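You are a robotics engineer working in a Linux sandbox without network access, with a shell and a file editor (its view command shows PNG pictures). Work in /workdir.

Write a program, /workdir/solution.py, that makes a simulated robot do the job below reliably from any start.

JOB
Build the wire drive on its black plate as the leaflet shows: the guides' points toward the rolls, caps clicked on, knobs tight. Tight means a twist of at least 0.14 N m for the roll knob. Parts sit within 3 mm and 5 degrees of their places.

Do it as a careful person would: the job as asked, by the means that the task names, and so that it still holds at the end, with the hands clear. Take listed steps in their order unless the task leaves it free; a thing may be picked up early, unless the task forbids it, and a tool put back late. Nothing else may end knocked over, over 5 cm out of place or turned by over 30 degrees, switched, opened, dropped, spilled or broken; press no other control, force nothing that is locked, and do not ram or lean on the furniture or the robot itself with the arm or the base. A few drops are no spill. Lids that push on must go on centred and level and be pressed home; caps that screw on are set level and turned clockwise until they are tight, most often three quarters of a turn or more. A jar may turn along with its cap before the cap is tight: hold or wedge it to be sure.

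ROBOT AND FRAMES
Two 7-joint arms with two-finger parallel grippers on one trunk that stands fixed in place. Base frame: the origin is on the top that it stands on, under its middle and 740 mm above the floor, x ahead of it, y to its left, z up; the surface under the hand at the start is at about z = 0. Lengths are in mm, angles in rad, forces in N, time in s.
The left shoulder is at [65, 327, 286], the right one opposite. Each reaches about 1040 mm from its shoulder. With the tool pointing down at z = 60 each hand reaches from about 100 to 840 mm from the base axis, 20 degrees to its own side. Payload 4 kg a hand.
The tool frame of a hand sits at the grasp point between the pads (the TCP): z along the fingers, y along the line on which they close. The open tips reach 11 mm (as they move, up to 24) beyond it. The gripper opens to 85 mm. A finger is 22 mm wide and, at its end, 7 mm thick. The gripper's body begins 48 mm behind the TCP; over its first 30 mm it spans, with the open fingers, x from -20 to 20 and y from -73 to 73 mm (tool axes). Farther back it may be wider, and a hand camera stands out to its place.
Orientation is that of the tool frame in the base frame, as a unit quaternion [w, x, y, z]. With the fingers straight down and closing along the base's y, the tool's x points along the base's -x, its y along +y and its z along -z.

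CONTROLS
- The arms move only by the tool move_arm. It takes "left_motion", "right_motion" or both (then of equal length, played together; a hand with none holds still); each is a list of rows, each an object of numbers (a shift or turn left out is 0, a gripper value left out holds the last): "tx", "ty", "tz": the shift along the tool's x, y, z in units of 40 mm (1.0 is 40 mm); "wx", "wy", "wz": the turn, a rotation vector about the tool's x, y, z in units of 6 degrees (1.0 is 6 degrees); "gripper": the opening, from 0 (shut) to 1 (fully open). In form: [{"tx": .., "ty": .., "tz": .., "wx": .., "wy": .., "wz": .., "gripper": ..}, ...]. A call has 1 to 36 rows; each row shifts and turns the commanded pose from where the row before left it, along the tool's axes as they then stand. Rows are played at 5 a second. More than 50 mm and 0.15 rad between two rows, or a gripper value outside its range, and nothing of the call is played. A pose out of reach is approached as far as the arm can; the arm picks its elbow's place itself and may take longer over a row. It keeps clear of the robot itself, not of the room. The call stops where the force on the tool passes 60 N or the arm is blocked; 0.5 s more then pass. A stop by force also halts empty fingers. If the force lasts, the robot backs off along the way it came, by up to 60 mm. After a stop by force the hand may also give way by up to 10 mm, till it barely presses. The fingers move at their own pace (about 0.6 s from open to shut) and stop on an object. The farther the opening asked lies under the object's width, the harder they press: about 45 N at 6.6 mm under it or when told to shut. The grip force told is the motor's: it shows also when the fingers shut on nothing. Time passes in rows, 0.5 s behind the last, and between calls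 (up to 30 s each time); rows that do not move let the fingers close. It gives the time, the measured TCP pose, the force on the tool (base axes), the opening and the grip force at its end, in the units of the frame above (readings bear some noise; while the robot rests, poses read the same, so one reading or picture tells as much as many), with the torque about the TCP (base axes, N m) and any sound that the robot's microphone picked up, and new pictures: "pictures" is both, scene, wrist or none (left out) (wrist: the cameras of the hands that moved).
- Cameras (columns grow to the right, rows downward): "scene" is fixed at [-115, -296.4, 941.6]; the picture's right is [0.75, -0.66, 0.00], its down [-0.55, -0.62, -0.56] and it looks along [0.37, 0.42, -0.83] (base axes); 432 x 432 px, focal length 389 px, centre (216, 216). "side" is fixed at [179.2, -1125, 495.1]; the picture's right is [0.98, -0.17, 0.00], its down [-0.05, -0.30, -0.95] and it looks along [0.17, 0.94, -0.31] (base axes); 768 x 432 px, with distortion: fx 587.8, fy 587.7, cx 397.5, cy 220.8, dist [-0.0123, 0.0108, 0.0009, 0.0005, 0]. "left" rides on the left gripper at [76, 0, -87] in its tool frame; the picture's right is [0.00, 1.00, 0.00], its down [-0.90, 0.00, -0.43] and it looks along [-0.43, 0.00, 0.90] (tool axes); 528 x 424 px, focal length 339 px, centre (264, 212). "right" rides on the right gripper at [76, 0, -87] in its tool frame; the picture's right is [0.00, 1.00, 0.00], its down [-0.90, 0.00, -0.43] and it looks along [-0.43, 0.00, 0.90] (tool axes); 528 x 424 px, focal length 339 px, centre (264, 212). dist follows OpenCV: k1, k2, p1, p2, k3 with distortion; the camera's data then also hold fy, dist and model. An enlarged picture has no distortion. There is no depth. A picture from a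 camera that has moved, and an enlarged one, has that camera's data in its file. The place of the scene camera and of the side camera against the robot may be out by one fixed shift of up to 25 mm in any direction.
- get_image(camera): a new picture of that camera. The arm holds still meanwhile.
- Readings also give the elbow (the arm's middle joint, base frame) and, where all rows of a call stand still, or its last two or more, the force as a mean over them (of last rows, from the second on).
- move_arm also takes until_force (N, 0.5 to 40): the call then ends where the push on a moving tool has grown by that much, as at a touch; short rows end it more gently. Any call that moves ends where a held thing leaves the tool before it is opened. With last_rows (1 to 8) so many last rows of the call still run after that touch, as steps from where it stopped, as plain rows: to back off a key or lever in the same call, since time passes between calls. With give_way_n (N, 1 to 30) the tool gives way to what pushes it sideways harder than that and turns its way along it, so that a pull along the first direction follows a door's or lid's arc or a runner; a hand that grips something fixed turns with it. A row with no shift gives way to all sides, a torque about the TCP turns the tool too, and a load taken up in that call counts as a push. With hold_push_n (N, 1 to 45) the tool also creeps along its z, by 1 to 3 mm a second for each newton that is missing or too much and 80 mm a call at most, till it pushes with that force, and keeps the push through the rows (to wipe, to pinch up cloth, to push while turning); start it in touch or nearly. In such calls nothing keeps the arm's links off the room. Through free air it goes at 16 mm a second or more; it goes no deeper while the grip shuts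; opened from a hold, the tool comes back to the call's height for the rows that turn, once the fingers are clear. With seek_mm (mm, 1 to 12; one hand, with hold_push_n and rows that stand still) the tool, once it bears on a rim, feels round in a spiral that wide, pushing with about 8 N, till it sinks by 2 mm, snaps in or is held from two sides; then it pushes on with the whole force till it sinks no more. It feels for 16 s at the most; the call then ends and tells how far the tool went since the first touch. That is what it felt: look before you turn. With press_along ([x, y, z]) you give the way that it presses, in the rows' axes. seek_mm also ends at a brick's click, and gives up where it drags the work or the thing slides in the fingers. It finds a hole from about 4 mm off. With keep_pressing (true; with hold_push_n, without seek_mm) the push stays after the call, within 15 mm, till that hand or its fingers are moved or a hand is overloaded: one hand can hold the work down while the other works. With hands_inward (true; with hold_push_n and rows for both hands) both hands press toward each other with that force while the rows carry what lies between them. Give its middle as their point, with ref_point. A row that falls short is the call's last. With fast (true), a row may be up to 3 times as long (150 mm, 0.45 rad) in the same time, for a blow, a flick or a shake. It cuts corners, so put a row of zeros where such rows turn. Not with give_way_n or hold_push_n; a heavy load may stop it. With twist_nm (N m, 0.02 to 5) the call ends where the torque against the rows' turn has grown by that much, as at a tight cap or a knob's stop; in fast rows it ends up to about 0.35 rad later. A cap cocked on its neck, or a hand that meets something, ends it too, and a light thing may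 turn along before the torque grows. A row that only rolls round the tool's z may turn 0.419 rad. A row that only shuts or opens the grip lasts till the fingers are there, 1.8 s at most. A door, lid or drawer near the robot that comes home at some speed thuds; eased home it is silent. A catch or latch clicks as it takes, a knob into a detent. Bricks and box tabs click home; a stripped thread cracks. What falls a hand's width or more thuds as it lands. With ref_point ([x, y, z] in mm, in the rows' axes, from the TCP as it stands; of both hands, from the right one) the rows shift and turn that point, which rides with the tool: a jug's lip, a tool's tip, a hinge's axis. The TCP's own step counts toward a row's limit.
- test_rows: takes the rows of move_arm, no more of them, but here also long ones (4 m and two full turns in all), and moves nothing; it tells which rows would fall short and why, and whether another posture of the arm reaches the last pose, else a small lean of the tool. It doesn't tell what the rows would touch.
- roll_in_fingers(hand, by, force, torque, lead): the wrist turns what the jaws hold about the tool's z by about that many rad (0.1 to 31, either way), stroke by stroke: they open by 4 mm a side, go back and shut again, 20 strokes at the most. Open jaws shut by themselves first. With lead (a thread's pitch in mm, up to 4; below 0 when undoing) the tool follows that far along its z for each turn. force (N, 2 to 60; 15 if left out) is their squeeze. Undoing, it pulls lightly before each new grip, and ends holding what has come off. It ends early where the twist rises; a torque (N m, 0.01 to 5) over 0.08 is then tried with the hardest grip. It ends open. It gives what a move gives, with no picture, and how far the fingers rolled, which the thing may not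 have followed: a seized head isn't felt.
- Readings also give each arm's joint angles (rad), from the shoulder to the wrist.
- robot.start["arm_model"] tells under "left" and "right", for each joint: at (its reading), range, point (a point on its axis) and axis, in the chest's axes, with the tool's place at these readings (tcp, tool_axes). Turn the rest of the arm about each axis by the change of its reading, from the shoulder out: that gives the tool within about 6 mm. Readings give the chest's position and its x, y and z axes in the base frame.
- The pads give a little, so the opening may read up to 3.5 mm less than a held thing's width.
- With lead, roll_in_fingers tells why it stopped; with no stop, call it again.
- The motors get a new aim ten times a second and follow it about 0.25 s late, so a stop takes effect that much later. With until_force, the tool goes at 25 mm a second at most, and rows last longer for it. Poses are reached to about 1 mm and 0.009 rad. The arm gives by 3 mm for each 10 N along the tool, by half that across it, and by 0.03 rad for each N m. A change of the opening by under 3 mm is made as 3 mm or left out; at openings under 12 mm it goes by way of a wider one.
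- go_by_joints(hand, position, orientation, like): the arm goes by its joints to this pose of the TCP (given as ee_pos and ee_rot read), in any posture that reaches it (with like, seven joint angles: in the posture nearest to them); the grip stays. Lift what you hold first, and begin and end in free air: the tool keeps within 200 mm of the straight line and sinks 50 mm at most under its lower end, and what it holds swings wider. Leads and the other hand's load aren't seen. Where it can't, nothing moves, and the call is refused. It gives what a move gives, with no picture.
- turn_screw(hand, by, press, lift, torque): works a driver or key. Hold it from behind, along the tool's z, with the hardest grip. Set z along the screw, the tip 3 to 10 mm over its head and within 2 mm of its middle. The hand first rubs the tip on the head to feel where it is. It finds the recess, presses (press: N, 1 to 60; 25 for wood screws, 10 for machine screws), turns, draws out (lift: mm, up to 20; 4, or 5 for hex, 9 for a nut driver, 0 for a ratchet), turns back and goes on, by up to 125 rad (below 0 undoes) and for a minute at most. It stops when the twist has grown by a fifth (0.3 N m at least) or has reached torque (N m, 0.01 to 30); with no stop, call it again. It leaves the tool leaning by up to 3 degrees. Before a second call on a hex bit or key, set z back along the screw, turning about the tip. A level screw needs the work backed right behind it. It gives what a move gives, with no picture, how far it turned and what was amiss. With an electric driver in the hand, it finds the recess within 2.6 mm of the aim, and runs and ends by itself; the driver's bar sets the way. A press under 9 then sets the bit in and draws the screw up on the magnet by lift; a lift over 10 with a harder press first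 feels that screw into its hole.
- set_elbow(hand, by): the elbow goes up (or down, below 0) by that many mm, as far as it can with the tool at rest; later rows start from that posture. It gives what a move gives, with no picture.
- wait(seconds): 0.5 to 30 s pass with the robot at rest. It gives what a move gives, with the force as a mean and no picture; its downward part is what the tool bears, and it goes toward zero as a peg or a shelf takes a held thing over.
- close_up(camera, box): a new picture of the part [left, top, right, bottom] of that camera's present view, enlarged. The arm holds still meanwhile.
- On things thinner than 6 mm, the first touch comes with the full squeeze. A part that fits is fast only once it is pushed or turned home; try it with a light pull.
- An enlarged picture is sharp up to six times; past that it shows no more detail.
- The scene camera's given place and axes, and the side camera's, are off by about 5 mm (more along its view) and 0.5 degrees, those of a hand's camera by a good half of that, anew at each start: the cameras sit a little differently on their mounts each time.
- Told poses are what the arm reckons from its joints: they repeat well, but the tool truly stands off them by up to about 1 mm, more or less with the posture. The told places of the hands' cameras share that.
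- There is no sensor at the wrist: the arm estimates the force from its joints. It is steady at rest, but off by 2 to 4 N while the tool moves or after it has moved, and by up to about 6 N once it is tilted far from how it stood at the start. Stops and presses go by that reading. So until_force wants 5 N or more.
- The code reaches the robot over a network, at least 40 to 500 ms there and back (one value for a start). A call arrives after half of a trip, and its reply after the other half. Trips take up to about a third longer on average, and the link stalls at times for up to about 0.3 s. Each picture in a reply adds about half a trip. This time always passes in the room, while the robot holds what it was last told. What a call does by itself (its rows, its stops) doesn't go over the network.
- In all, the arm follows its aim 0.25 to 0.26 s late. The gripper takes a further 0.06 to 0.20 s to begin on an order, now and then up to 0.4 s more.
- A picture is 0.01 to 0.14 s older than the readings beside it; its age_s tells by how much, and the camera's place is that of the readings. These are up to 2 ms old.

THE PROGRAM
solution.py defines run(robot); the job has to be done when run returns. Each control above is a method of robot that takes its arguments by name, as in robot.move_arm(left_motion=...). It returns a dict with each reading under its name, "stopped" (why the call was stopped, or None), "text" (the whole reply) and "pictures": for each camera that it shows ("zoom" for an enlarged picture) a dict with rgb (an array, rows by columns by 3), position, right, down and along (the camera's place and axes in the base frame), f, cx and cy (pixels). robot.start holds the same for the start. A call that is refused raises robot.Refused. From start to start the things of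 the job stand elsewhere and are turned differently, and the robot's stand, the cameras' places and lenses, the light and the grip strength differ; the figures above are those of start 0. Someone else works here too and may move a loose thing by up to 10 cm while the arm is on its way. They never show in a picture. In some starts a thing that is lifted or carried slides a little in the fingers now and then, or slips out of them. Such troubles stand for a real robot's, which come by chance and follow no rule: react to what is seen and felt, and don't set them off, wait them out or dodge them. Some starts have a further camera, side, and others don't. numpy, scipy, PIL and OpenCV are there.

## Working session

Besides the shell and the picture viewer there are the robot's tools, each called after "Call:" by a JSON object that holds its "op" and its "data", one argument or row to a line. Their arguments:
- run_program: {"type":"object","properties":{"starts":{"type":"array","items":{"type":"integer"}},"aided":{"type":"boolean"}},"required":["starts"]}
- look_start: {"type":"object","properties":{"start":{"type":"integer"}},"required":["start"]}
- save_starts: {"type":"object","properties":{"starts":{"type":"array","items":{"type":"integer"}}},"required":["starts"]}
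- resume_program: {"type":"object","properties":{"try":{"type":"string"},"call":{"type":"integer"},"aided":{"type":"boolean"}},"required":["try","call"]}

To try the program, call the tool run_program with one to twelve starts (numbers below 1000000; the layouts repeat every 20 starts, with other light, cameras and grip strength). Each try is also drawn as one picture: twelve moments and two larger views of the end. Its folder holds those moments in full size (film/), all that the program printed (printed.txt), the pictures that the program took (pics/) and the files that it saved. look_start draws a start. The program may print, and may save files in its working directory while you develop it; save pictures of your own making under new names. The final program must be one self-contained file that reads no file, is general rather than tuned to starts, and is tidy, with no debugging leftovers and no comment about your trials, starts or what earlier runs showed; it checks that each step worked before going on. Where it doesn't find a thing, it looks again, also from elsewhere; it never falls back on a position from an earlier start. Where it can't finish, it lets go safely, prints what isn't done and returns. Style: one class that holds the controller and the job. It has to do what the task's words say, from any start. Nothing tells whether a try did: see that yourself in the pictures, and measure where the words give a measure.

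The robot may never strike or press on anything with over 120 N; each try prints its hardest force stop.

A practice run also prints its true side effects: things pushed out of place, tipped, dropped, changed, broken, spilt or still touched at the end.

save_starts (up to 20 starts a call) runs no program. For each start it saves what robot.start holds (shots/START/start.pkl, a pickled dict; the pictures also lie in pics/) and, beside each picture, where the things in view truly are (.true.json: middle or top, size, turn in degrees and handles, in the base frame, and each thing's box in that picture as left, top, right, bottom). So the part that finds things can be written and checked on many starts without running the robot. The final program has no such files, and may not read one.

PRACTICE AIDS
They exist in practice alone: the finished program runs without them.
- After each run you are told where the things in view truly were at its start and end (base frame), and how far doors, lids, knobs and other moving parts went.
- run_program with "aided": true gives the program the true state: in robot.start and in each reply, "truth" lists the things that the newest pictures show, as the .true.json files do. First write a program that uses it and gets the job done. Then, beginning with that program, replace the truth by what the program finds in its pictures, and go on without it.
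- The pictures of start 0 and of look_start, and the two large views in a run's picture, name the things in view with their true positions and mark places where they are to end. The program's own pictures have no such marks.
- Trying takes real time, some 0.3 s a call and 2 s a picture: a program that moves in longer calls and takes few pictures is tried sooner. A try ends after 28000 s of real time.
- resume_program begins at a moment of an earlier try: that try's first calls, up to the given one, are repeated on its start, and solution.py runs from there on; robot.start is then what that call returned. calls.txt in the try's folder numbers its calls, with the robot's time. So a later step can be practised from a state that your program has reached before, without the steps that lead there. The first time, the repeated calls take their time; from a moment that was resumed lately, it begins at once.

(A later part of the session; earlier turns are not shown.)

Call:
{"op": "run_program", "data": {
  "starts": [9,10,11,12,13,14,15,16],
  "aided": true
}}

```text
start 9: the program ran to its end; ended at 663 s after 362 calls; force stops 0; side effects: none; picture: runs/027_start9/film.png
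truly, at the start (base frame, mm): drive gear middle [298.0, 284.0, 12.0], turned 66.0 degrees; roll gear middle [266.0, -218.0, 12.0], turned 151.0 degrees; grooved feed roll middle [292.0, -300.0, 7.0], turned -98.0 degrees; roll gear middle [227.0, 255.0, 12.0], turned 4.0 degrees; grooved feed roll middle [516.0, -34.0, 7.0], turned 113.0 degrees; roll gear middle [622.0, 301.0, 12.0], turned -140.0 degrees; plain feed roll middle [232.0, -47.0, 7.0], turned -147.0 degrees; roll gear middle [275.0, 75.0, 12.0], turned 38.0 degrees; plain feed roll middle [513.0, -384.0, 7.0], turned -77.0 degrees; inlet wire guide middle [211.0, 110.0, 21.0], turned 122.0 degrees; middle wire guide middle [466.0, 342.0, 21.0], turned -174.0 degrees; outlet wire guide middle [148.0, 345.0, 21.0], turned -90.0 degrees; roll knob middle [379.0, -223.0, 14.0], turned -165.0 degrees; roll knob middle [312.0, -137.0, 14.0], turned 55.0 degrees; axle cap middle [205.0, -386.0, 8.0], turned 129.0 degrees; axle cap middle [455.0, -245.0, 8.0], turned -106.0 degrees
truly, at the end (base frame, mm): drive gear middle [342.0, -10.0, 62.0], turned 90.0 degrees; roll gear middle [393.0, -130.0, 12.0], turned -164.0 degrees; grooved feed roll middle [292.0, -300.0, 7.0], turned -98.0 degrees; roll gear middle [373.0, 25.0, 62.0], turned 7.0 degrees; grooved feed roll middle [454.0, 400.0, 20.0], turned 95.0 degrees; roll gear middle [414.0, 25.0, 62.0], turned -167.0 degrees; plain feed roll middle [151.0, -26.0, 7.0], turned -29.0 degrees; roll gear middle [373.0, -45.0, 62.0], turned 42.0 degrees; plain feed roll middle [468.0, -126.0, 7.0], turned -23.0 degrees; inlet wire guide middle [281.0, 100.0, 21.0], turned 179.0 degrees; middle wire guide middle [468.0, 427.0, 6.0], turned 81.0 degrees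; outlet wire guide middle [211.0, 208.0, 21.0], turned -68.0 degrees; roll knob middle [379.0, -223.0, 14.0], turned -165.0 degrees; roll knob middle [312.0, -137.0, 14.0], turned 55.0 degrees; axle cap middle [205.0, -386.0, 8.0], turned 129.0 degrees; axle cap middle [425.0, -141.0, 8.0], turned -106.0 degrees
Starting over with the drive gear: the drive gear slipped out of the fingers.
Starting over with the front right gear: the roll gear slipped out of the fingers.
roll gear [ 393. -130.   12.] 0
plain roll [151. -26.   7.] 180
plain roll [ 468. -126.    7.] 0
grooved roll [454. 400.  20.] 90
inlet guide [281. 100.  21.] 0
outlet guide [211. 208.  21.] 0
cap [ 425. -141.    8.] 0
calls 362 t 663.3 cpu 30 troubles [' the drive gear slipped out of the fingers', ' the roll gear slipped out of the fingers']

start 10: the program ran to its end; ended at 520 s after 285 calls; force stops 0; side effects: none; picture: runs/027_start10/film.png
truly, at the start (base frame, mm): drive gear middle [343.0, 213.0, 12.0], turned -113.0 degrees; roll gear middle [171.0, 84.0, 12.0], turned -29.0 degrees; grooved feed roll middle [145.0, 7.0, 7.0], turned -77.0 degrees; roll gear middle [421.0, 283.0, 12.0], turned 176.0 degrees; grooved feed roll middle [233.0, -432.0, 7.0], turned 98.0 degrees; roll gear middle [422.0, 82.0, 12.0], turned -84.0 degrees; plain feed roll middle [153.0, -117.0, 7.0], turned -102.0 degrees; roll gear middle [265.0, 149.0, 12.0], turned -48.0 degrees; plain feed roll middle [52.0, -110.0, 7.0], turned -159.0 degrees; inlet wire guide middle [288.0, 285.0, 21.0], turned 141.0 degrees; middle wire guide middle [233.0, 367.0, 21.0], turned -31.0 degrees; outlet wire guide middle [161.0, 170.0, 21.0], turned -172.0 degrees; roll knob middle [408.0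, -459.0, 14.0], turned 65.0 degrees; roll knob middle [204.0, 8.0, 14.0], turned 87.0 degrees; axle cap middle [251.0, -178.0, 8.0], turned 68.0 degrees; axle cap middle [164.0, -189.0, 8.0], turned -5.0 degrees
truly, at the end (base frame, mm): drive gear middle [292.0, -10.0, 62.0], turned -90.0 degrees; roll gear middle [323.0, -45.0, 62.0], turned -59.0 degrees; grooved feed roll middle [145.0, 7.0, 7.0], turned -77.0 degrees; roll gear middle [416.0, 498.0, 20.0], turned -73.0 degrees; grooved feed roll middle [233.0, -432.0, 7.0], turned 98.0 degrees; roll gear middle [421.0, 74.0, 12.0], turned -79.0 degrees; plain feed roll middle [264.0, -64.0, 57.0], turned -86.0 degrees; roll gear middle [323.0, 25.0, 62.0], turned -19.0 degrees; plain feed roll middle [52.0, -110.0, 7.0], turned -159.0 degrees; inlet wire guide middle [288.0, 285.0, 21.0], turned 141.0 degrees; middle wire guide middle [233.0, 367.0, 21.0], turned -31.0 degrees; outlet wire guide middle [161.0, 170.0, 21.0], turned -172.0 degrees; roll knob middle [408.0, -459.0, 14.0], turned 65.0 degrees; roll knob middle [191.0, -42.0, 14.0], turned 80.0 degrees; axle cap middle [296.0, -141.0, 8.0], turned 65.0 degrees; axle cap middle [293.0, -216.0, 8.0], turned 62.0 degrees
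roll gear [416. 498.  20.] 90
roll gear [421.  74.  12.] 0
plain roll [264. -64.  57.] 0
cap [ 293. -216.    8.] 180
cap [ 296. -141.    8.] 0
knob [191. -42.  14.] 0
calls 285 t 519.9 cpu 26 troubles [" the inlet guide isn't where it was seen"]

start 11: the program ran to its end; ended at 612 s after 377 calls; force stops 0; side effects: none; picture: runs/027_start11/film.png
truly, at the start (base frame, mm): drive gear middle [459.0, 327.0, 12.0], turned -76.0 degrees; roll gear middle [490.0, 34.0, 12.0], turned 16.0 degrees; grooved feed roll middle [306.0, -175.0, 7.0], turned 8.0 degrees; roll gear middle [475.0, 436.0, 12.0], turned -79.0 degrees; grooved feed roll middle [514.0, -242.0, 7.0], turned 21.0 degrees; roll gear middle [361.0, 377.0, 12.0], turned 72.0 degrees; plain feed roll middle [386.0, -219.0, 7.0], turned 81.0 degrees; roll gear middle [362.0, 158.0, 12.0], turned 43.0 degrees; plain feed roll middle [283.0, -368.0, 7.0], turned 134.0 degrees; inlet wire guide middle [207.0, 241.0, 21.0], turned 136.0 degrees; middle wire guide middle [223.0, 83.0, 21.0], turned -139.0 degrees; outlet wire guide middle [91.0, 198.0, 21.0], turned -28.0 degrees; roll knob middle [506.0, -331.0, 14.0], turned -46.0 degrees; roll knob middle [442.0, -223.0, 14.0], turned 3.0 degrees; axle cap middle [382.0, -420.0, 8.0], turned 170.0 degrees; axle cap middle [451.0, -381.0, 8.0], turned -36.0 degrees
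truly, at the end (base frame, mm): drive gear middle [342.0, -10.0, 62.0], turned -90.0 degrees; roll gear middle [414.0, -45.0, 62.0], turned 1.0 degrees; grooved feed roll middle [336.0, -144.0, 16.0], turned 10.0 degrees; roll gear middle [374.0, -45.0, 62.0], turned -64.0 degrees; grooved feed roll middle [448.0, -132.0, 20.0], turned -13.0 degrees; roll gear middle [415.0, 25.0, 62.0], turned 122.0 degrees; plain feed roll middle [437.0, -194.0, 7.0], turned -105.0 degrees; roll gear middle [374.0, 25.0, 62.0], turned 43.0 degrees; plain feed roll middle [359.0, -132.0, 7.0], turned 167.0 degrees; inlet wire guide middle [207.0, 241.0, 21.0], turned 136.0 degrees; middle wire guide middle [223.0, 83.0, 21.0], turned -139.0 degrees; outlet wire guide middle [91.0, 198.0, 21.0], turned -28.0 degrees; roll knob middle [509.0, -27.0, 13.0], turned 139.0 degrees; roll knob middle [444.0, -227.0, 14.0], turned 5.0 degrees; axle cap middle [477.0, -92.0, 8.0], turned 145.0 degrees; axle cap middle [423.0, -147.0, 8.0], turned 143.0 degrees
Starting over with the front right gear: the roll gear slipped out of the fingers.
Starting over with the back left gear: the roll gear slipped out of the fingers.
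plain roll [ 437. -194.    7.] 180
plain roll [ 358. -132.    7.] 0
grooved roll [ 336. -144.   16.] 31
grooved roll [ 446. -132.   20.] 90
cap [477. -92.   8.] 0
cap [ 423. -147.    8.] 180
knob [509. -27.  13.] 94
calls 377 t 612.1 cpu 23 troubles [' the roll gear slipped out of the fingers', ' the roll gear slipped out of the fingers', ' the roll gear slipped out of the fingers']

start 12: the program ran to its end; ended at 517 s after 289 calls; force stops 0; side effects: none; picture: runs/027_start12/film.png
truly, at the start (base frame, mm): drive gear middle [243.0, 56.0, 12.0], turned -127.0 degrees; roll gear middle [500.0, 318.0, 12.0], turned -88.0 degrees; grooved feed roll middle [261.0, -144.0, 7.0], turned -135.0 degrees; roll gear middle [274.0, 171.0, 12.0], turned -15.0 degrees; grooved feed roll middle [437.0, -289.0, 7.0], turned 114.0 degrees; roll gear middle [485.0, 82.0, 12.0], turned 65.0 degrees; plain feed roll middle [132.0, -237.0, 7.0], turned 87.0 degrees; roll gear middle [417.0, 174.0, 12.0], turned -123.0 degrees; plain feed roll middle [186.0, -392.0, 7.0], turned -126.0 degrees; inlet wire guide middle [533.0, 381.0, 21.0], turned -127.0 degrees; middle wire guide middle [433.0, 255.0, 21.0], turned 93.0 degrees; outlet wire guide middle [409.0, 324.0, 21.0], turned 136.0 degrees; roll knob middle [308.0, -295.0, 14.0], turned -62.0 degrees; roll knob middle [342.0, -469.0, 14.0], turned -139.0 degrees; axle cap middle [587.0, -356.0, 8.0], turned 79.0 degrees; axle cap middle [374.0, -168.0, 8.0], turned 180.0 degrees
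truly, at the end (base frame, mm): drive gear middle [342.0, -10.0, 62.0], turned -90.0 degrees; roll gear middle [444.0, 66.0, 62.0], turned -108.0 degrees; grooved feed roll middle [261.0, -144.0, 7.0], turned -135.0 degrees; roll gear middle [363.0, 119.0, 12.0], turned -36.0 degrees; grooved feed roll middle [437.0, -289.0, 7.0], turned 114.0 degrees; roll gear middle [491.0, 80.0, 12.0], turned 49.0 degrees; plain feed roll middle [320.0, -235.0, 7.0], turned 81.0 degrees; roll gear middle [373.0, 26.0, 62.0], turned -78.0 degrees; plain feed roll middle [186.0, -392.0, 7.0], turned -126.0 degrees; inlet wire guide middle [392.0, 151.0, 8.0], turned 167.0 degrees; middle wire guide middle [303.0, 184.0, 6.0], turned -35.0 degrees; outlet wire guide middle [409.0, 324.0, 21.0], turned 136.0 degrees; roll knob middle [308.0, -295.0, 14.0], turned -62.0 degrees; roll knob middle [342.0, -469.0, 14.0], turned -139.0 degrees; axle cap middle [587.0, -356.0, 8.0], turned 79.0 degrees; axle cap middle [374.0, -168.0, 8.0], turned 180.0 degrees
Starting over with the front left gear: the fingers missed the roll gear.
roll gear [491.  80.  12.] 0
roll gear [444.  66.  62.] 0
roll gear [363. 119.  12.] 0
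plain roll [ 320. -235.    7.] 0
inlet guide [392. 151.   8.] 90
middle guide [303. 184.   6.] 90
cap None None
calls 289 t 517.1 cpu 16 troubles [' the fingers missed the roll gear']

start 13: the program ran to its end; ended at 614 s after 336 calls; force stops 0; side effects: none; picture: runs/027_start13/film.png
truly, at the start (base frame, mm): drive gear middle [330.0, 348.0, 12.0], turned 87.0 degrees; roll gear middle [313.0, 501.0, 12.0], turned -98.0 degrees; grooved feed roll middle [279.0, -139.0, 7.0], turned -130.0 degrees; roll gear middle [547.0, 270.0, 12.0], turned 147.0 degrees; grooved feed roll middle [349.0, -143.0, 7.0], turned -87.0 degrees; roll gear middle [251.0, 26.0, 12.0], turned -62.0 degrees; plain feed roll middle [166.0, -252.0, 7.0], turned -149.0 degrees; roll gear middle [156.0, 91.0, 12.0], turned 146.0 degrees; plain feed roll middle [389.0, -245.0, 7.0], turned -119.0 degrees; inlet wire guide middle [458.0, 242.0, 21.0], turned -5.0 degrees; middle wire guide middle [401.0, 482.0, 21.0], turned -69.0 degrees; outlet wire guide middle [272.0, 232.0, 21.0], turned 123.0 degrees; roll knob middle [449.0, -57.0, 14.0], turned 92.0 degrees; roll knob middle [487.0, -206.0, 14.0], turned -71.0 degrees; axle cap middle [127.0, -74.0, 8.0], turned -70.0 degrees; axle cap middle [254.0, -39.0, 8.0], turned 78.0 degrees
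truly, at the end (base frame, mm): drive gear middle [342.0, 90.0, 62.0], turned 90.0 degrees; roll gear middle [373.0, 55.0, 62.0], turned -128.0 degrees; grooved feed roll middle [344.0, -42.0, 7.0], turned -101.0 degrees; roll gear middle [415.0, 125.0, 62.0], turned 147.0 degrees; grooved feed roll middle [349.0, -143.0, 7.0], turned -87.0 degrees; roll gear middle [374.0, 125.0, 62.0], turned -17.0 degrees; plain feed roll middle [229.0, -317.0, 7.0], turned -139.0 degrees; roll gear middle [414.0, 55.0, 62.0], turned 162.0 degrees; plain feed roll middle [441.0, -46.0, 9.0], turned 103.0 degrees; inlet wire guide middle [457.0, 239.0, 21.0], turned -27.0 degrees; middle wire guide middle [371.0, 304.0, 6.0], turned -18.0 degrees; outlet wire guide middle [276.0, 228.0, 21.0], turned 118.0 degrees; roll knob middle [448.0, -79.0, 14.0], turned 90.0 degrees; roll knob middle [487.0, -206.0, 14.0], turned -71.0 degrees; axle cap middle [323.0, 36.0, 58.0], turned -56.0 degrees; axle cap middle [267.0, -33.0, 8.0], turned 87.0 degrees
plain roll [441. -46.   9.] 174
grooved roll [344. -42.   7.] 0
middle guide [371. 304.   6.] 90
outlet guide [276. 228.  21.] 0
cap [267. -33.   8.] 0
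cap [323.  36.  58.] 0
calls 336 t 613.7 cpu 30 troubles [' the fingers missed the plain roll']

start 14: the program ran to its end; ended at 417 s after 226 calls; force stops 0; side effects: none; picture: runs/027_start14/film.png
truly, at the start (base frame, mm): drive gear middle [342.0, 186.0, 12.0], turned 32.0 degrees; roll gear middle [242.0, 59.0, 12.0], turned -133.0 degrees; grooved feed roll middle [116.0, -230.0, 7.0], turned 51.0 degrees; roll gear middle [107.0, 7.0, 12.0], turned 72.0 degrees; grooved feed roll middle [147.0, -146.0, 7.0], turned 112.0 degrees; roll gear middle [206.0, 245.0, 12.0], turned 98.0 degrees; plain feed roll middle [355.0, -401.0, 7.0], turned 62.0 degrees; roll gear middle [338.0, 94.0, 12.0], turned 164.0 degrees; plain feed roll middle [283.0, -370.0, 7.0], turned 151.0 degrees; inlet wire guide middle [374.0, 324.0, 21.0], turned 131.0 degrees; middle wire guide middle [27.0, 106.0, 21.0], turned -33.0 degrees; outlet wire guide middle [255.0, 160.0, 21.0], turned 84.0 degrees; roll knob middle [251.0, -254.0, 14.0], turned -129.0 degrees; roll knob middle [183.0, -236.0, 14.0], turned 28.0 degrees; axle cap middle [469.0, -401.0, 8.0], turned 134.0 degrees; axle cap middle [302.0, -254.0, 8.0], turned -179.0 degrees
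truly, at the end (base frame, mm): drive gear middle [242.0, -110.0, 62.0], turned 0.0 degrees; roll gear middle [229.0, 108.0, 12.0], turned -121.0 degrees; grooved feed roll middle [116.0, -230.0, 7.0], turned 51.0 degrees; roll gear middle [107.0, 7.0, 12.0], turned 72.0 degrees; grooved feed roll middle [147.0, -146.0, 7.0], turned 112.0 degrees; roll gear middle [206.0, 245.0, 12.0], turned 98.0 degrees; plain feed roll middle [323.0, -159.0, 70.0], turned 31.0 degrees; roll gear middle [327.0, -38.0, 62.0], turned 166.0 degrees; plain feed roll middle [283.0, -370.0, 7.0], turned 151.0 degrees; inlet wire guide middle [341.0, 22.0, 8.0], turned -119.0 degrees; middle wire guide middle [27.0, 106.0, 21.0], turned -33.0 degrees; outlet wire guide middle [255.0, 160.0, 21.0], turned 84.0 degrees; roll knob middle [251.0, -254.0, 14.0], turned -129.0 degrees; roll knob middle [184.0, -282.0, 14.0], turned -73.0 degrees; axle cap middle [469.0, -401.0, 8.0], turned 134.0 degrees; axle cap middle [302.0, -254.0, 8.0], turned -179.0 degrees
roll gear [327. -38.  62.] 0
roll gear [229. 108.  12.] 0
plain roll [ 323. -159.   70.] 90
inlet guide [341.  22.   8.] 90
knob [ 184. -282.   14.] 180
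calls 226 t 417.2 cpu 16 troubles [' the roll gear slipped out of the fingers', ' the fingers missed the roll gear']

start 15: the program ran to its end; ended at 536 s after 261 calls; force stops 0; side effects: none; picture: runs/027_start15/film.png
truly, at the start (base frame, mm): drive gear middle [558.0, 266.0, 12.0], turned 29.0 degrees; roll gear middle [251.0, 97.0, 12.0], turned -49.0 degrees; grooved feed roll middle [261.0, -215.0, 7.0], turned -36.0 degrees; roll gear middle [437.0, 423.0, 12.0], turned -89.0 degrees; grooved feed roll middle [189.0, -299.0, 7.0], turned -97.0 degrees; plain feed roll middle [187.0, -61.0, 7.0], turned -17.0 degrees; roll gear middle [232.0, 16.0, 12.0], turned 163.0 degrees; plain feed roll middle [377.0, -213.0, 7.0], turned -40.0 degrees; inlet wire guide middle [381.0, 172.0, 21.0], turned 58.0 degrees; middle wire guide middle [307.0, 160.0, 21.0], turned 114.0 degrees; outlet wire guide middle [337.0, 239.0, 21.0], turned 161.0 degrees; roll knob middle [197.0, -196.0, 14.0], turned -162.0 degrees; roll knob middle [482.0, -265.0, 14.0], turned -98.0 degrees; axle cap middle [213.0, -425.0, 8.0], turned -34.0 degrees; axle cap middle [352.0, -355.0, 8.0], turned -37.0 degrees; axle cap middle [361.0, -302.0, 8.0], turned 11.0 degrees
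truly, at the end (base frame, mm): drive gear middle [518.0, 85.0, 12.0], turned 8.0 degrees; roll gear middle [251.0, 97.0, 12.0], turned -49.0 degrees; grooved feed roll middle [350.0, -200.0, 7.0], turned -15.0 degrees; roll gear middle [386.0, 76.0, 18.0], turned -38.0 degrees; grooved feed roll middle [189.0, -299.0, 7.0], turned -97.0 degrees; roll gear middle [379.0, 203.0, 12.0], turned 44.0 degrees; plain feed roll middle [187.0, -61.0, 7.0], turned -17.0 degrees; roll gear middle [174.0, -13.0, 12.0], turned 143.0 degrees; plain feed roll middle [443.0, -83.0, 57.0], turned 9.0 degrees; inlet wire guide middle [336.0, 214.0, 8.0], turned -53.0 degrees; middle wire guide middle [307.0, 160.0, 21.0], turned 114.0 degrees; outlet wire guide middle [334.0, 245.0, 21.0], turned -175.0 degrees; roll knob middle [322.0, -104.0, 64.0], turned -171.0 degrees; roll knob middle [482.0, -265.0, 14.0], turned -98.0 degrees; axle cap middle [213.0, -425.0, 8.0], turned -34.0 degrees; axle cap middle [352.0, -355.0, 8.0], turned -37.0 degrees
drive gear [518.  85.  12.] 180
roll gear [251.  97.  12.] 0
roll gear [384.  83.  18.] 0
roll gear [386.  76.  18.] 0
plain roll [443. -83.  57.] 0
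grooved roll [ 350. -200.    7.] 0
knob [ 322. -104.   64.] 0
calls 261 t 535.7 cpu 14 troubles []

start 16: the program ran to its end; ended at 695 s after 345 calls; force stops 0; side effects: none; picture: runs/027_start16/film.png
truly, at the start (base frame, mm): drive gear middle [542.0, 197.0, 12.0], turned 145.0 degrees; roll gear middle [410.0, 218.0, 12.0], turned 42.0 degrees; grooved feed roll middle [130.0, -144.0, 7.0], turned -120.0 degrees; roll gear middle [186.0, 47.0, 12.0], turned 163.0 degrees; grooved feed roll middle [272.0, -306.0, 7.0], turned 15.0 degrees; roll gear middle [486.0, 297.0, 12.0], turned 84.0 degrees; plain feed roll middle [214.0, -121.0, 7.0], turned -175.0 degrees; roll gear middle [345.0, 387.0, 12.0], turned -98.0 degrees; plain feed roll middle [420.0, -247.0, 7.0], turned -85.0 degrees; inlet wire guide middle [280.0, 421.0, 21.0], turned 49.0 degrees; middle wire guide middle [372.0, 316.0, 21.0], turned 56.0 degrees; outlet wire guide middle [609.0, 295.0, 21.0], turned 18.0 degrees; roll knob middle [491.0, -200.0, 14.0], turned 142.0 degrees; roll knob middle [486.0, -119.0, 14.0], turned -49.0 degrees; axle cap middle [269.0, -200.0, 8.0], turned -53.0 degrees; axle cap middle [220.0, -376.0, 8.0], turned 134.0 degrees
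truly, at the end (base frame, mm): drive gear middle [342.0, -10.0, 62.0], turned -179.0 degrees; roll gear middle [373.0, 26.0, 62.0], turned 42.0 degrees; grooved feed roll middle [286.0, -53.0, 7.0], turned -96.0 degrees; roll gear middle [374.0, -45.0, 62.0], turned -167.0 degrees; grooved feed roll middle [394.0, -156.0, 7.0], turned 116.0 degrees; roll gear middle [414.0, 25.0, 62.0], turned 113.0 degrees; plain feed roll middle [414.0, 25.0, 67.0], turned -176.0 degrees; roll gear middle [414.0, -44.0, 62.0], turned -83.0 degrees; plain feed roll middle [425.0, -106.0, 57.0], turned -34.0 degrees; inlet wire guide middle [280.0, 421.0, 21.0], turned 49.0 degrees; middle wire guide middle [372.0, 316.0, 21.0], turned 56.0 degrees; outlet wire guide middle [543.0, -104.0, 8.0], turned -97.0 degrees; roll knob middle [491.0, -200.0, 14.0], turned 142.0 degrees; roll knob middle [487.0, -140.0, 14.0], turned -78.0 degrees; axle cap middle [313.0, -147.0, 8.0], turned -6.0 degrees; axle cap middle [220.0, -376.0, 8.0], turned 134.0 degrees
plain roll [ 425. -106.   57.] 0
grooved roll [286. -53.   7.] 180
grooved roll [ 394. -156.    7.] 180
outlet guide [ 543. -104.    8.] 90
cap None None
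cap [ 313. -147.    8.] 180
calls 345 t 694.6 cpu 20 troubles [' the fingers missed the cap']
```

```bash
cd /workdir; ls; ls dev src; wc -l src/*; cat dev/build.sh
```

```text
__pycache__
data
dev
pics
runs
shots
solution.py
src
start0
trials.txt
dev:
base.py
build.sh
cover.py
det.py
drops.py
fitplate0.py
fitplate0b.py
fitplate1.py
geo.py
harness.py
m1.png
m2.png
mont.py
overlay.py
p0.npz
p1.npz
p1_0.npz
p1_1.npz
p1_2.npz
p1_3.npz
pushes.py
replay.py
show.py
show2.py
slips.py
src_before_018
src_before_020
src_before_025
t1.py
t2.py
t3.py
vis.py
x_drop.py
x_paths.py
x_topple.py

src:
a_head.py
b_vision.py
c_job.py
  291 src/a_head.py
  474 src/b_vision.py
  652 src/c_job.py
 1417 total
#!/bin/bash
# dev/build.sh [final | extra-file]
cd /workdir
cat src/a_head.py src/b_vision.py src/c_job.py > solution.py
if [ "$1" != final ]; then cat dev/harness.py $1 >> solution.py; fi
python3 -m py_compile solution.py && wc -l solution.py
```

```bash
cd /workdir; cat src/a_head.py
```

```text
"""Builds the wire drive on its plate, in the order of the leaflet.

The hand cameras find the plate, the leaflet and the loose parts. Each part is
looked at closely, gripped, measured again in the fingers above its place and
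pushed home. Lengths are in mm and angles in degrees unless noted.
"""
import itertools
from collections import Counter, namedtuple
from contextlib import suppress
from functools import partial
from types import SimpleNamespace

import cv2
import numpy as np
from scipy import ndimage
from scipy.spatial import ConvexHull
from scipy.spatial.transform import Rotation

# ------------------------------------------------------------------ the kit

# body: the upright cylinders (radius, top) that make up a part's outline;
# reach: the radius it takes up on the table; width: what the fingers close on
# (for a guide, across its flat sides); tips: the fingertips' height over its foot,
# as a rule and where room is short; period: the turn after which it fits again,
# 0 if it fits at any.
Kind = namedtuple("Kind", "colour body reach width tips period")
KINDS = {
    "drive gear": Kind("brass", ((26.5, 10), (11, 24)), 27, 21.8, (12.5, 16), 90),
    "roll gear": Kind("grey", ((20.5, 10), (11, 24)), 21, 21.8, (12.5, 16), 0),
    "plain roll": Kind("orange", ((20, 13),), 20, 40, (3.5, 5.5), 0),
    "grooved roll": Kind("green", ((20, 13),), 20, 40, (3.5, 3.5), 0),
    "inlet guide": Kind("blue", ((10, 42),), 26, 16, (27, 34), 360),
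    "middle guide": Kind("white", ((7.7, 42),), 20, 12, (27, 34), 180),
    "outlet guide": Kind("red", ((10, 42),), 26, 16, (27, 34), 360),
    "cap": Kind("yellow", ((13.5, 15),), 14, 27, (4, 6), 0),
    "knob": Kind("grey", ((14, 3), (12.5, 28)), 14, 25, (17, 20), 0),
}
# A guide is a block with brass cones along its x, 17 mm over its foot: (x, radius) at each cone's two ends.
POINT_AND_SOCKET = (((9, 3.25), (14, 3.25)), ((16, 3), (25, 1.1)), ((-9, 6), (-19, 6)))
TWO_POINTS = (((7, 3), (12, 3)), ((12, 3), (19, 1.1)), ((-7, 3), (-12, 3)), ((-12, 3), (-19, 1.1)))
GUIDES = {"inlet guide": POINT_AND_SOCKET, "middle guide": TWO_POINTS, "outlet guide": POINT_AND_SOCKET}
THREAD, PITCH = 5.5, 1.0  # how far a knob is screwed down, and how far for each turn
TIGHT = 0.22              # N m; the job asks for 0.14 at least

# The plate's frame: origin in the middle of its top, x along the arrow, y toward
# the motor. A place gives the part's foot when it is home, the height at which
# it first meets the plate, and for a guide the way that its point faces.
Place = namedtuple("Place", "name kind foot entry facing")
PLATE_TOP = 50.0
FRONT, BACK, WIRE, SHAFT = -2.45, 38.5, 18.0, -33.8
PLACES = (
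    Place("drive gear", "drive gear", (0, SHAFT, 0), 33, 0),
    Place("front left gear", "roll gear", (-35, FRONT, 0), 36, 0),
    Place("front right gear", "roll gear", (35, FRONT, 0), 36, 0),
    Place("back left gear", "roll gear", (-35, BACK, 0), 33, 0),
    Place("back right gear", "roll gear", (35, BACK, 0), 33, 0),
    Place("left plain roll", "plain roll", (-35, BACK, 10), 24, 0),
    Place("right plain roll", "plain roll", (35, BACK, 10), 24, 0),
    Place("left grooved roll", "grooved roll", (-35, FRONT, 10), 24, 0),
    Place("right grooved roll", "grooved roll", (35, FRONT, 10), 24, 0),
    Place("inlet guide", "inlet guide", (-74.9, WIRE, 0), 14, 0),
    Place("middle guide", "middle guide", (0, WIRE, 0), 14, 0),
    Place("outlet guide", "outlet guide", (74.9, WIRE, 0), 14, 180),
    Place("left cap", "cap", (-35, BACK, 24), 33, 0),
    Place("right cap", "cap", (35, BACK, 24), 33, 0),
    Place("drive gear's cap", "cap", (0, SHAFT, 24), 33, 0),
    Place("left knob", "knob", (-35, FRONT, 24), 36, 0),
    Place("right knob", "knob", (35, FRONT, 24), 36, 0),
)
ARROW = ((80.1, -51.9), (65.75, -45.75), (65.75, -50.35), (39.9, -50.35),
         (39.9, -53.45), (65.75, -53.45), (65.75, -58.05))
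HOUSING = ((-101, -71, -50), (101, 71, 0.5))
MOTOR = (15.5, -22.0, 117.0)     # a cylinder along y: its radius, the z of its axis, the y of its end
LEAFLET = (210.0, 139.0, 266.0)  # half its width; how far back and up its top edge is

# ---------------------------------------------------------------- the robot

SIDES = {"left": 1, "right": -1}
SHOULDER = {hand: np.array([60.0, 330.0 * side, 285.7]) for hand, side in SIDES.items()}
WRIST_TO_TCP = 309.5
# The robot's own feet on the table, as upright cylinders (x, y, radius, top).
ROBOT_FEET = ((60, 330, 58, 330), (60, -330, 58, 330), (0, 0, 50, 330), (52, 0, 32, 105))
# Rounds of spots (x, y on a hand's own side, yaw) from above which the table is searched.
SCANS = (((300, 450, 180), (520, 380, 135), (400, 0, 90), (250, 130, 90)),
         ((150, 520, 150), (450, 500, 100), (560, 200, 200), (330, 200, 220), (120, 100, 30)))
HOVER = 70.0  # a hand looks at a part from this far above its grip
LEANS = (0, 12, 22, 30, 38, -12, -22, -30, -38, 46, -46)  # the leans at which a hand may grip
STEEPEST = 50.0  # a part is put down by a hand that leans no more than this
UPRIGHT = 6.0  # a part is fitted by a hand that leans no more than this
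HIGH = 345.0  # at this height a hand is clear of everything on the table
UP = np.array([0.0, 0.0, 1.0])

# A hand's pose: the TCP, the turn about the vertical (unwrapped, so that it tells
# the wrist's winding) and the lean about the line on which the fingers close.
Pose = namedtuple("Pose", "at yaw lean")

# How a part rests on the table, in the frame of its yaw: its tilt about y, its twist
# about its own axis, and where its foot is.
Rest = namedtuple("Rest", "tilt twist foot")
STANDING = Rest(0.0, 0.0, np.zeros(3))

# A way to take a part: how good it is, the hand and its pose, the width that the
# fingers close on and their opening before that.
Grip = namedtuple("Grip", "merit part hand pose width opening")

# A part in the fingers: its foot in the tool's frame, the hand's lean at which it
# stands upright, its yaw less the hand's, and the opening that it keeps.
Hold = namedtuple("Hold", "name foot lean twist width")


def turned(axis, degrees):
    """The matrix of a turn about x, y or z."""
    c, s = np.cos(np.radians(degrees)), np.sin(np.radians(degrees))
    return np.array({"x": [[1, 0, 0], [0, c, -s], [0, s, c]],
                     "y": [[c, 0, s], [0, 1, 0], [-s, 0, c]],
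                     "z": [[c, -s, 0], [s, c, 0], [0, 0, 1]]}[axis], float)


def tool_axes(yaw, lean):
    """The axes of a hand that points down; its camera is on the side that faces away from the yaw."""
    return turned("z", yaw) @ turned("y", lean + 180)


def wrapped(degrees, period=360):
    return (degrees + period / 2) % period - period / 2


def heading(vector):
    return np.degrees(np.arctan2(vector[1], vector[0]))


def unit(vectors):
    return vectors / (np.linalg.norm(vectors, axis=-1, keepdims=True) + 1e-12)


def tip_reach(opening):
    """How far the fingertips stand beyond the TCP."""
    return 24.0 - 13.0 * ((opening - 10.0) / 75.0) ** 2


def finger_balls(opening, side):
    """Balls (x, y, z, radius) that fill one finger, in the tool's frame."""
    y, z = opening / 2, tip_reach(opening)
    balls = [(x, y + 3.8, z - d, 3.8) for x in (-7.2, 0, 7.2) for d in (3.8, 12, 22, 33)]
    balls += [(x, y + 8, z - d, 5.5) for x in (-3, 3) for d in (12, 22, 32)]
    balls += [(0, y + 16, z - 52, 18), (0, 53, -66, 20), (0, 20, -70, 22)]
    return np.array(balls, float) * [1, side, 1, 1]


def hand_balls(opening):
    """Balls that fill the whole hand with its cameras, up to the wrist."""
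    body = [(0, 0, z, 46) for z in range(-120, -340, -40)]
    body += [(84, 0, -102, 26), (55, 0, -116, 18), (-44, 0, -116, 30),
             (58, -28, -164, 28), (58, 28, -164, 28)]
    return np.vstack([finger_balls(opening, 1), finger_balls(opening, -1), body])


def finger_solids(opening):
    """The corners of boxes that cover both fingers, in the tool's frame."""
    y, z = opening / 2, tip_reach(opening)
    boxes = [box_corners((-11.5, y, z - 40), (11.5, y + 8.5, z + 0.5)),
             box_corners((-9, y + 4, z - 50), (9, y + 15, z - 5)),
             box_corners((-14, y + 2, z - 64), (14, y + 26, z - 42)),
             np.vstack([box_corners((-18, y + 1, z - 62), (18, y + 28, z - 52)),
                        box_corners((-18, min(y, 4), -80), (18, 72, -66))])]
    return [box * [1, side, 1] for box in boxes for side in (1, -1)]


def box_corners(low, high):
    return np.array(list(itertools.product(*zip(low, high))), float)


def cylinder_corners(foot, radius, top):
    angles = np.linspace(0, 2 * np.pi, 16, endpoint=False)
    return foot + np.array([(radius * np.cos(a), radius * np.sin(a), z) for a in angles for z in (0, top)])


def placed(frame, points):
    """Points of an upright frame (x, y, z, yaw) in the base frame."""
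    return np.asarray(points, float) @ turned("z", frame[3]).T + frame[:3]


def new_part(name, spot, error, yaw=None):
    """A part on the table; its yaw is None until it has been measured."""
    return SimpleNamespace(name=name, votes=Counter({name: 0.1}), spot=spot, error=error, yaw=yaw, rest=STANDING)


def on_axis(part, height):
    """The point of a part's own axis at this height over its foot."""
    return placed(np.r_[part.spot, part.yaw or 0], part.rest.foot + height * turned("y", part.rest.tilt)[:, 2])


def attitude(part, yaw):
    """A part's tilt and twist as a hand at this yaw has them."""
    turn = 0 if part.yaw is None else part.yaw - yaw
    return part.rest.tilt * np.cos(np.radians(turn)), part.rest.twist + turn


def fallen_rests(name):
    """The ways in which a guide can lie: on a flat side, or propped up by its brass."""
    half = KINDS[name].width / 2
    profile = [(side * (half + 1), z) for side in (-1, 1) for z in (-21, 21)]
    profile += [(x, side * radius - 4) for _, (x, radius) in GUIDES[name] for side in (-1, 1)]
    ways = [(90, 90, half), (90, 270, half)]
    ways += [(heading([-z, x]), 0, -offset) for x, z, offset in ConvexHull(profile).equations if abs(x) > 0.1]
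    return [Rest(tilt, twist, height * UP - 21 * turned("y", tilt)[:, 2]) for tilt, twist, height in ways]


def raised(pose, by):
    return pose._replace(at=pose.at + by * UP)


def wrist_of(hand, pose):
    """The middle of the wrist, from the shoulder."""
    return pose.at - WRIST_TO_TCP * tool_axes(pose.yaw, pose.lean)[:, 2] - SHOULDER[hand]


def ease(hand, pose):
    """How far a pose lies within the elbow's range (mm) and the wrist's (degrees)."""
    wrist = wrist_of(hand, pose)
    span, winding = np.linalg.norm(wrist), SIDES[hand] * (pose.yaw - heading(wrist))
    return min(span - 255, 720 - span, 2 * (winding - 25), 2 * (335 - winding))


def yaws_for(hand, point, step, first=0.0):
    """The yaws, step apart, that a wrist over this point can be wound to."""
    middle = heading(point - SHOULDER[hand]) + 180 * SIDES[hand]
    return [yaw for yaw in first % step + np.arange(-720, 720, step) if abs(yaw - middle) < 175]


def in_steps(poses):
    """The poses after the first, with as many between them as the rows' limits ask for."""
    path = []
    for a, b in zip(poses, poses[1:]):
        size = max(np.linalg.norm(b.at - a.at) / 40, np.hypot(b.yaw - a.yaw, b.lean - a.lean) / 7.5)
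        count = int(np.ceil(size - 1e-3))
        path += [Pose(*(p + (q - p) * (k + 1) / count for p, q in zip(a, b))) for k in range(count)]
    return path or [poses[-1]]


def in_between(poses):
    """The poses, with two more between each pair."""
    return [Pose(*(p + (q - p) * k / 3 for p, q in zip(a, b))) for a, b in zip(poses, poses[1:]) for k in (1, 2, 3)]


def lifted(hand, pose, height):
    """The pose raised to at least this height, away from the other arm and drawn in to stay within reach."""
    pose = raised(pose, max(0.0, height - pose.at[2]))
    apart = (pose.at - SHOULDER[hand] * [1, -1, 1]) * [1, 1, 0]
    pose = pose._replace(at=pose.at + max(0.55 * pose.at[2] - np.linalg.norm(apart), 0) * unit(apart))
    wrist = wrist_of(hand, pose)
    excess = np.hypot(*wrist[:2]) - np.sqrt(max(722 ** 2 - wrist[2] ** 2, 0))
    return pose._replace(at=pose.at - max(excess, 0) * unit(wrist * [1, 1, 0]))


def route(hand, start, goal, height):
    """A way up to this height, round the shoulder and down to the goal."""
    ends = []
    for pose in (start, goal):
        wrist = wrist_of(hand, lifted(hand, pose, height))
        ends.append(np.array([np.hypot(*wrist[:2]), heading(wrist), wrist[2], pose.yaw, pose.lean]))
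    change = abs(ends[1] - ends[0])
    sweep = np.radians(change[1]) * max(ends[0][0], ends[1][0])
    count = int(max(np.linalg.norm([change[0], sweep, change[2]]) / 38, np.hypot(*change[3:]) / 7.4)) + 2
    crossing = []
    for radius, azimuth, z, yaw, lean in np.linspace(*ends, count):
        wrist = SHOULDER[hand] + turned("z", azimuth) @ [radius, 0, z]
        crossing.append(Pose(wrist + WRIST_TO_TCP * tool_axes(yaw, lean)[:, 2], yaw, lean))
    return in_steps([start, *crossing, goal])


def grip_pose(tips, width, yaw, lean):
    """The hand's pose with its fingertips closed on this point; leaning, it uses the lower corner of its pads."""
    aside = -np.clip(lean / 3, -5, 5)
    tips = tips + (max(2 - tips[2], 0) + (11 - abs(aside)) * abs(np.sin(np.radians(lean)))) * UP
    return Pose(tips - tool_axes(yaw, lean) @ [aside, 0, tip_reach(width)], yaw, lean)


def carry_pose(hold, foot, yaw):
    """The hand's pose, at this yaw, that has the held part on this spot, as nearly upright as it can."""
    lean = np.clip(hold.lean, -STEEPEST, STEEPEST)
    return Pose(foot - tool_axes(yaw, lean) @ hold.foot, yaw, lean)


def same_grip(grip, hand, pose):
    near = np.linalg.norm(grip.pose.at - pose.at) < 30 and abs(grip.pose.yaw - pose.yaw) < 40
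    return grip.hand == hand and near and abs(grip.pose.lean - pose.lean) < 15


def best_of(grips):
    return max(filter(None, grips), key=lambda grip: grip.merit, default=None)
```

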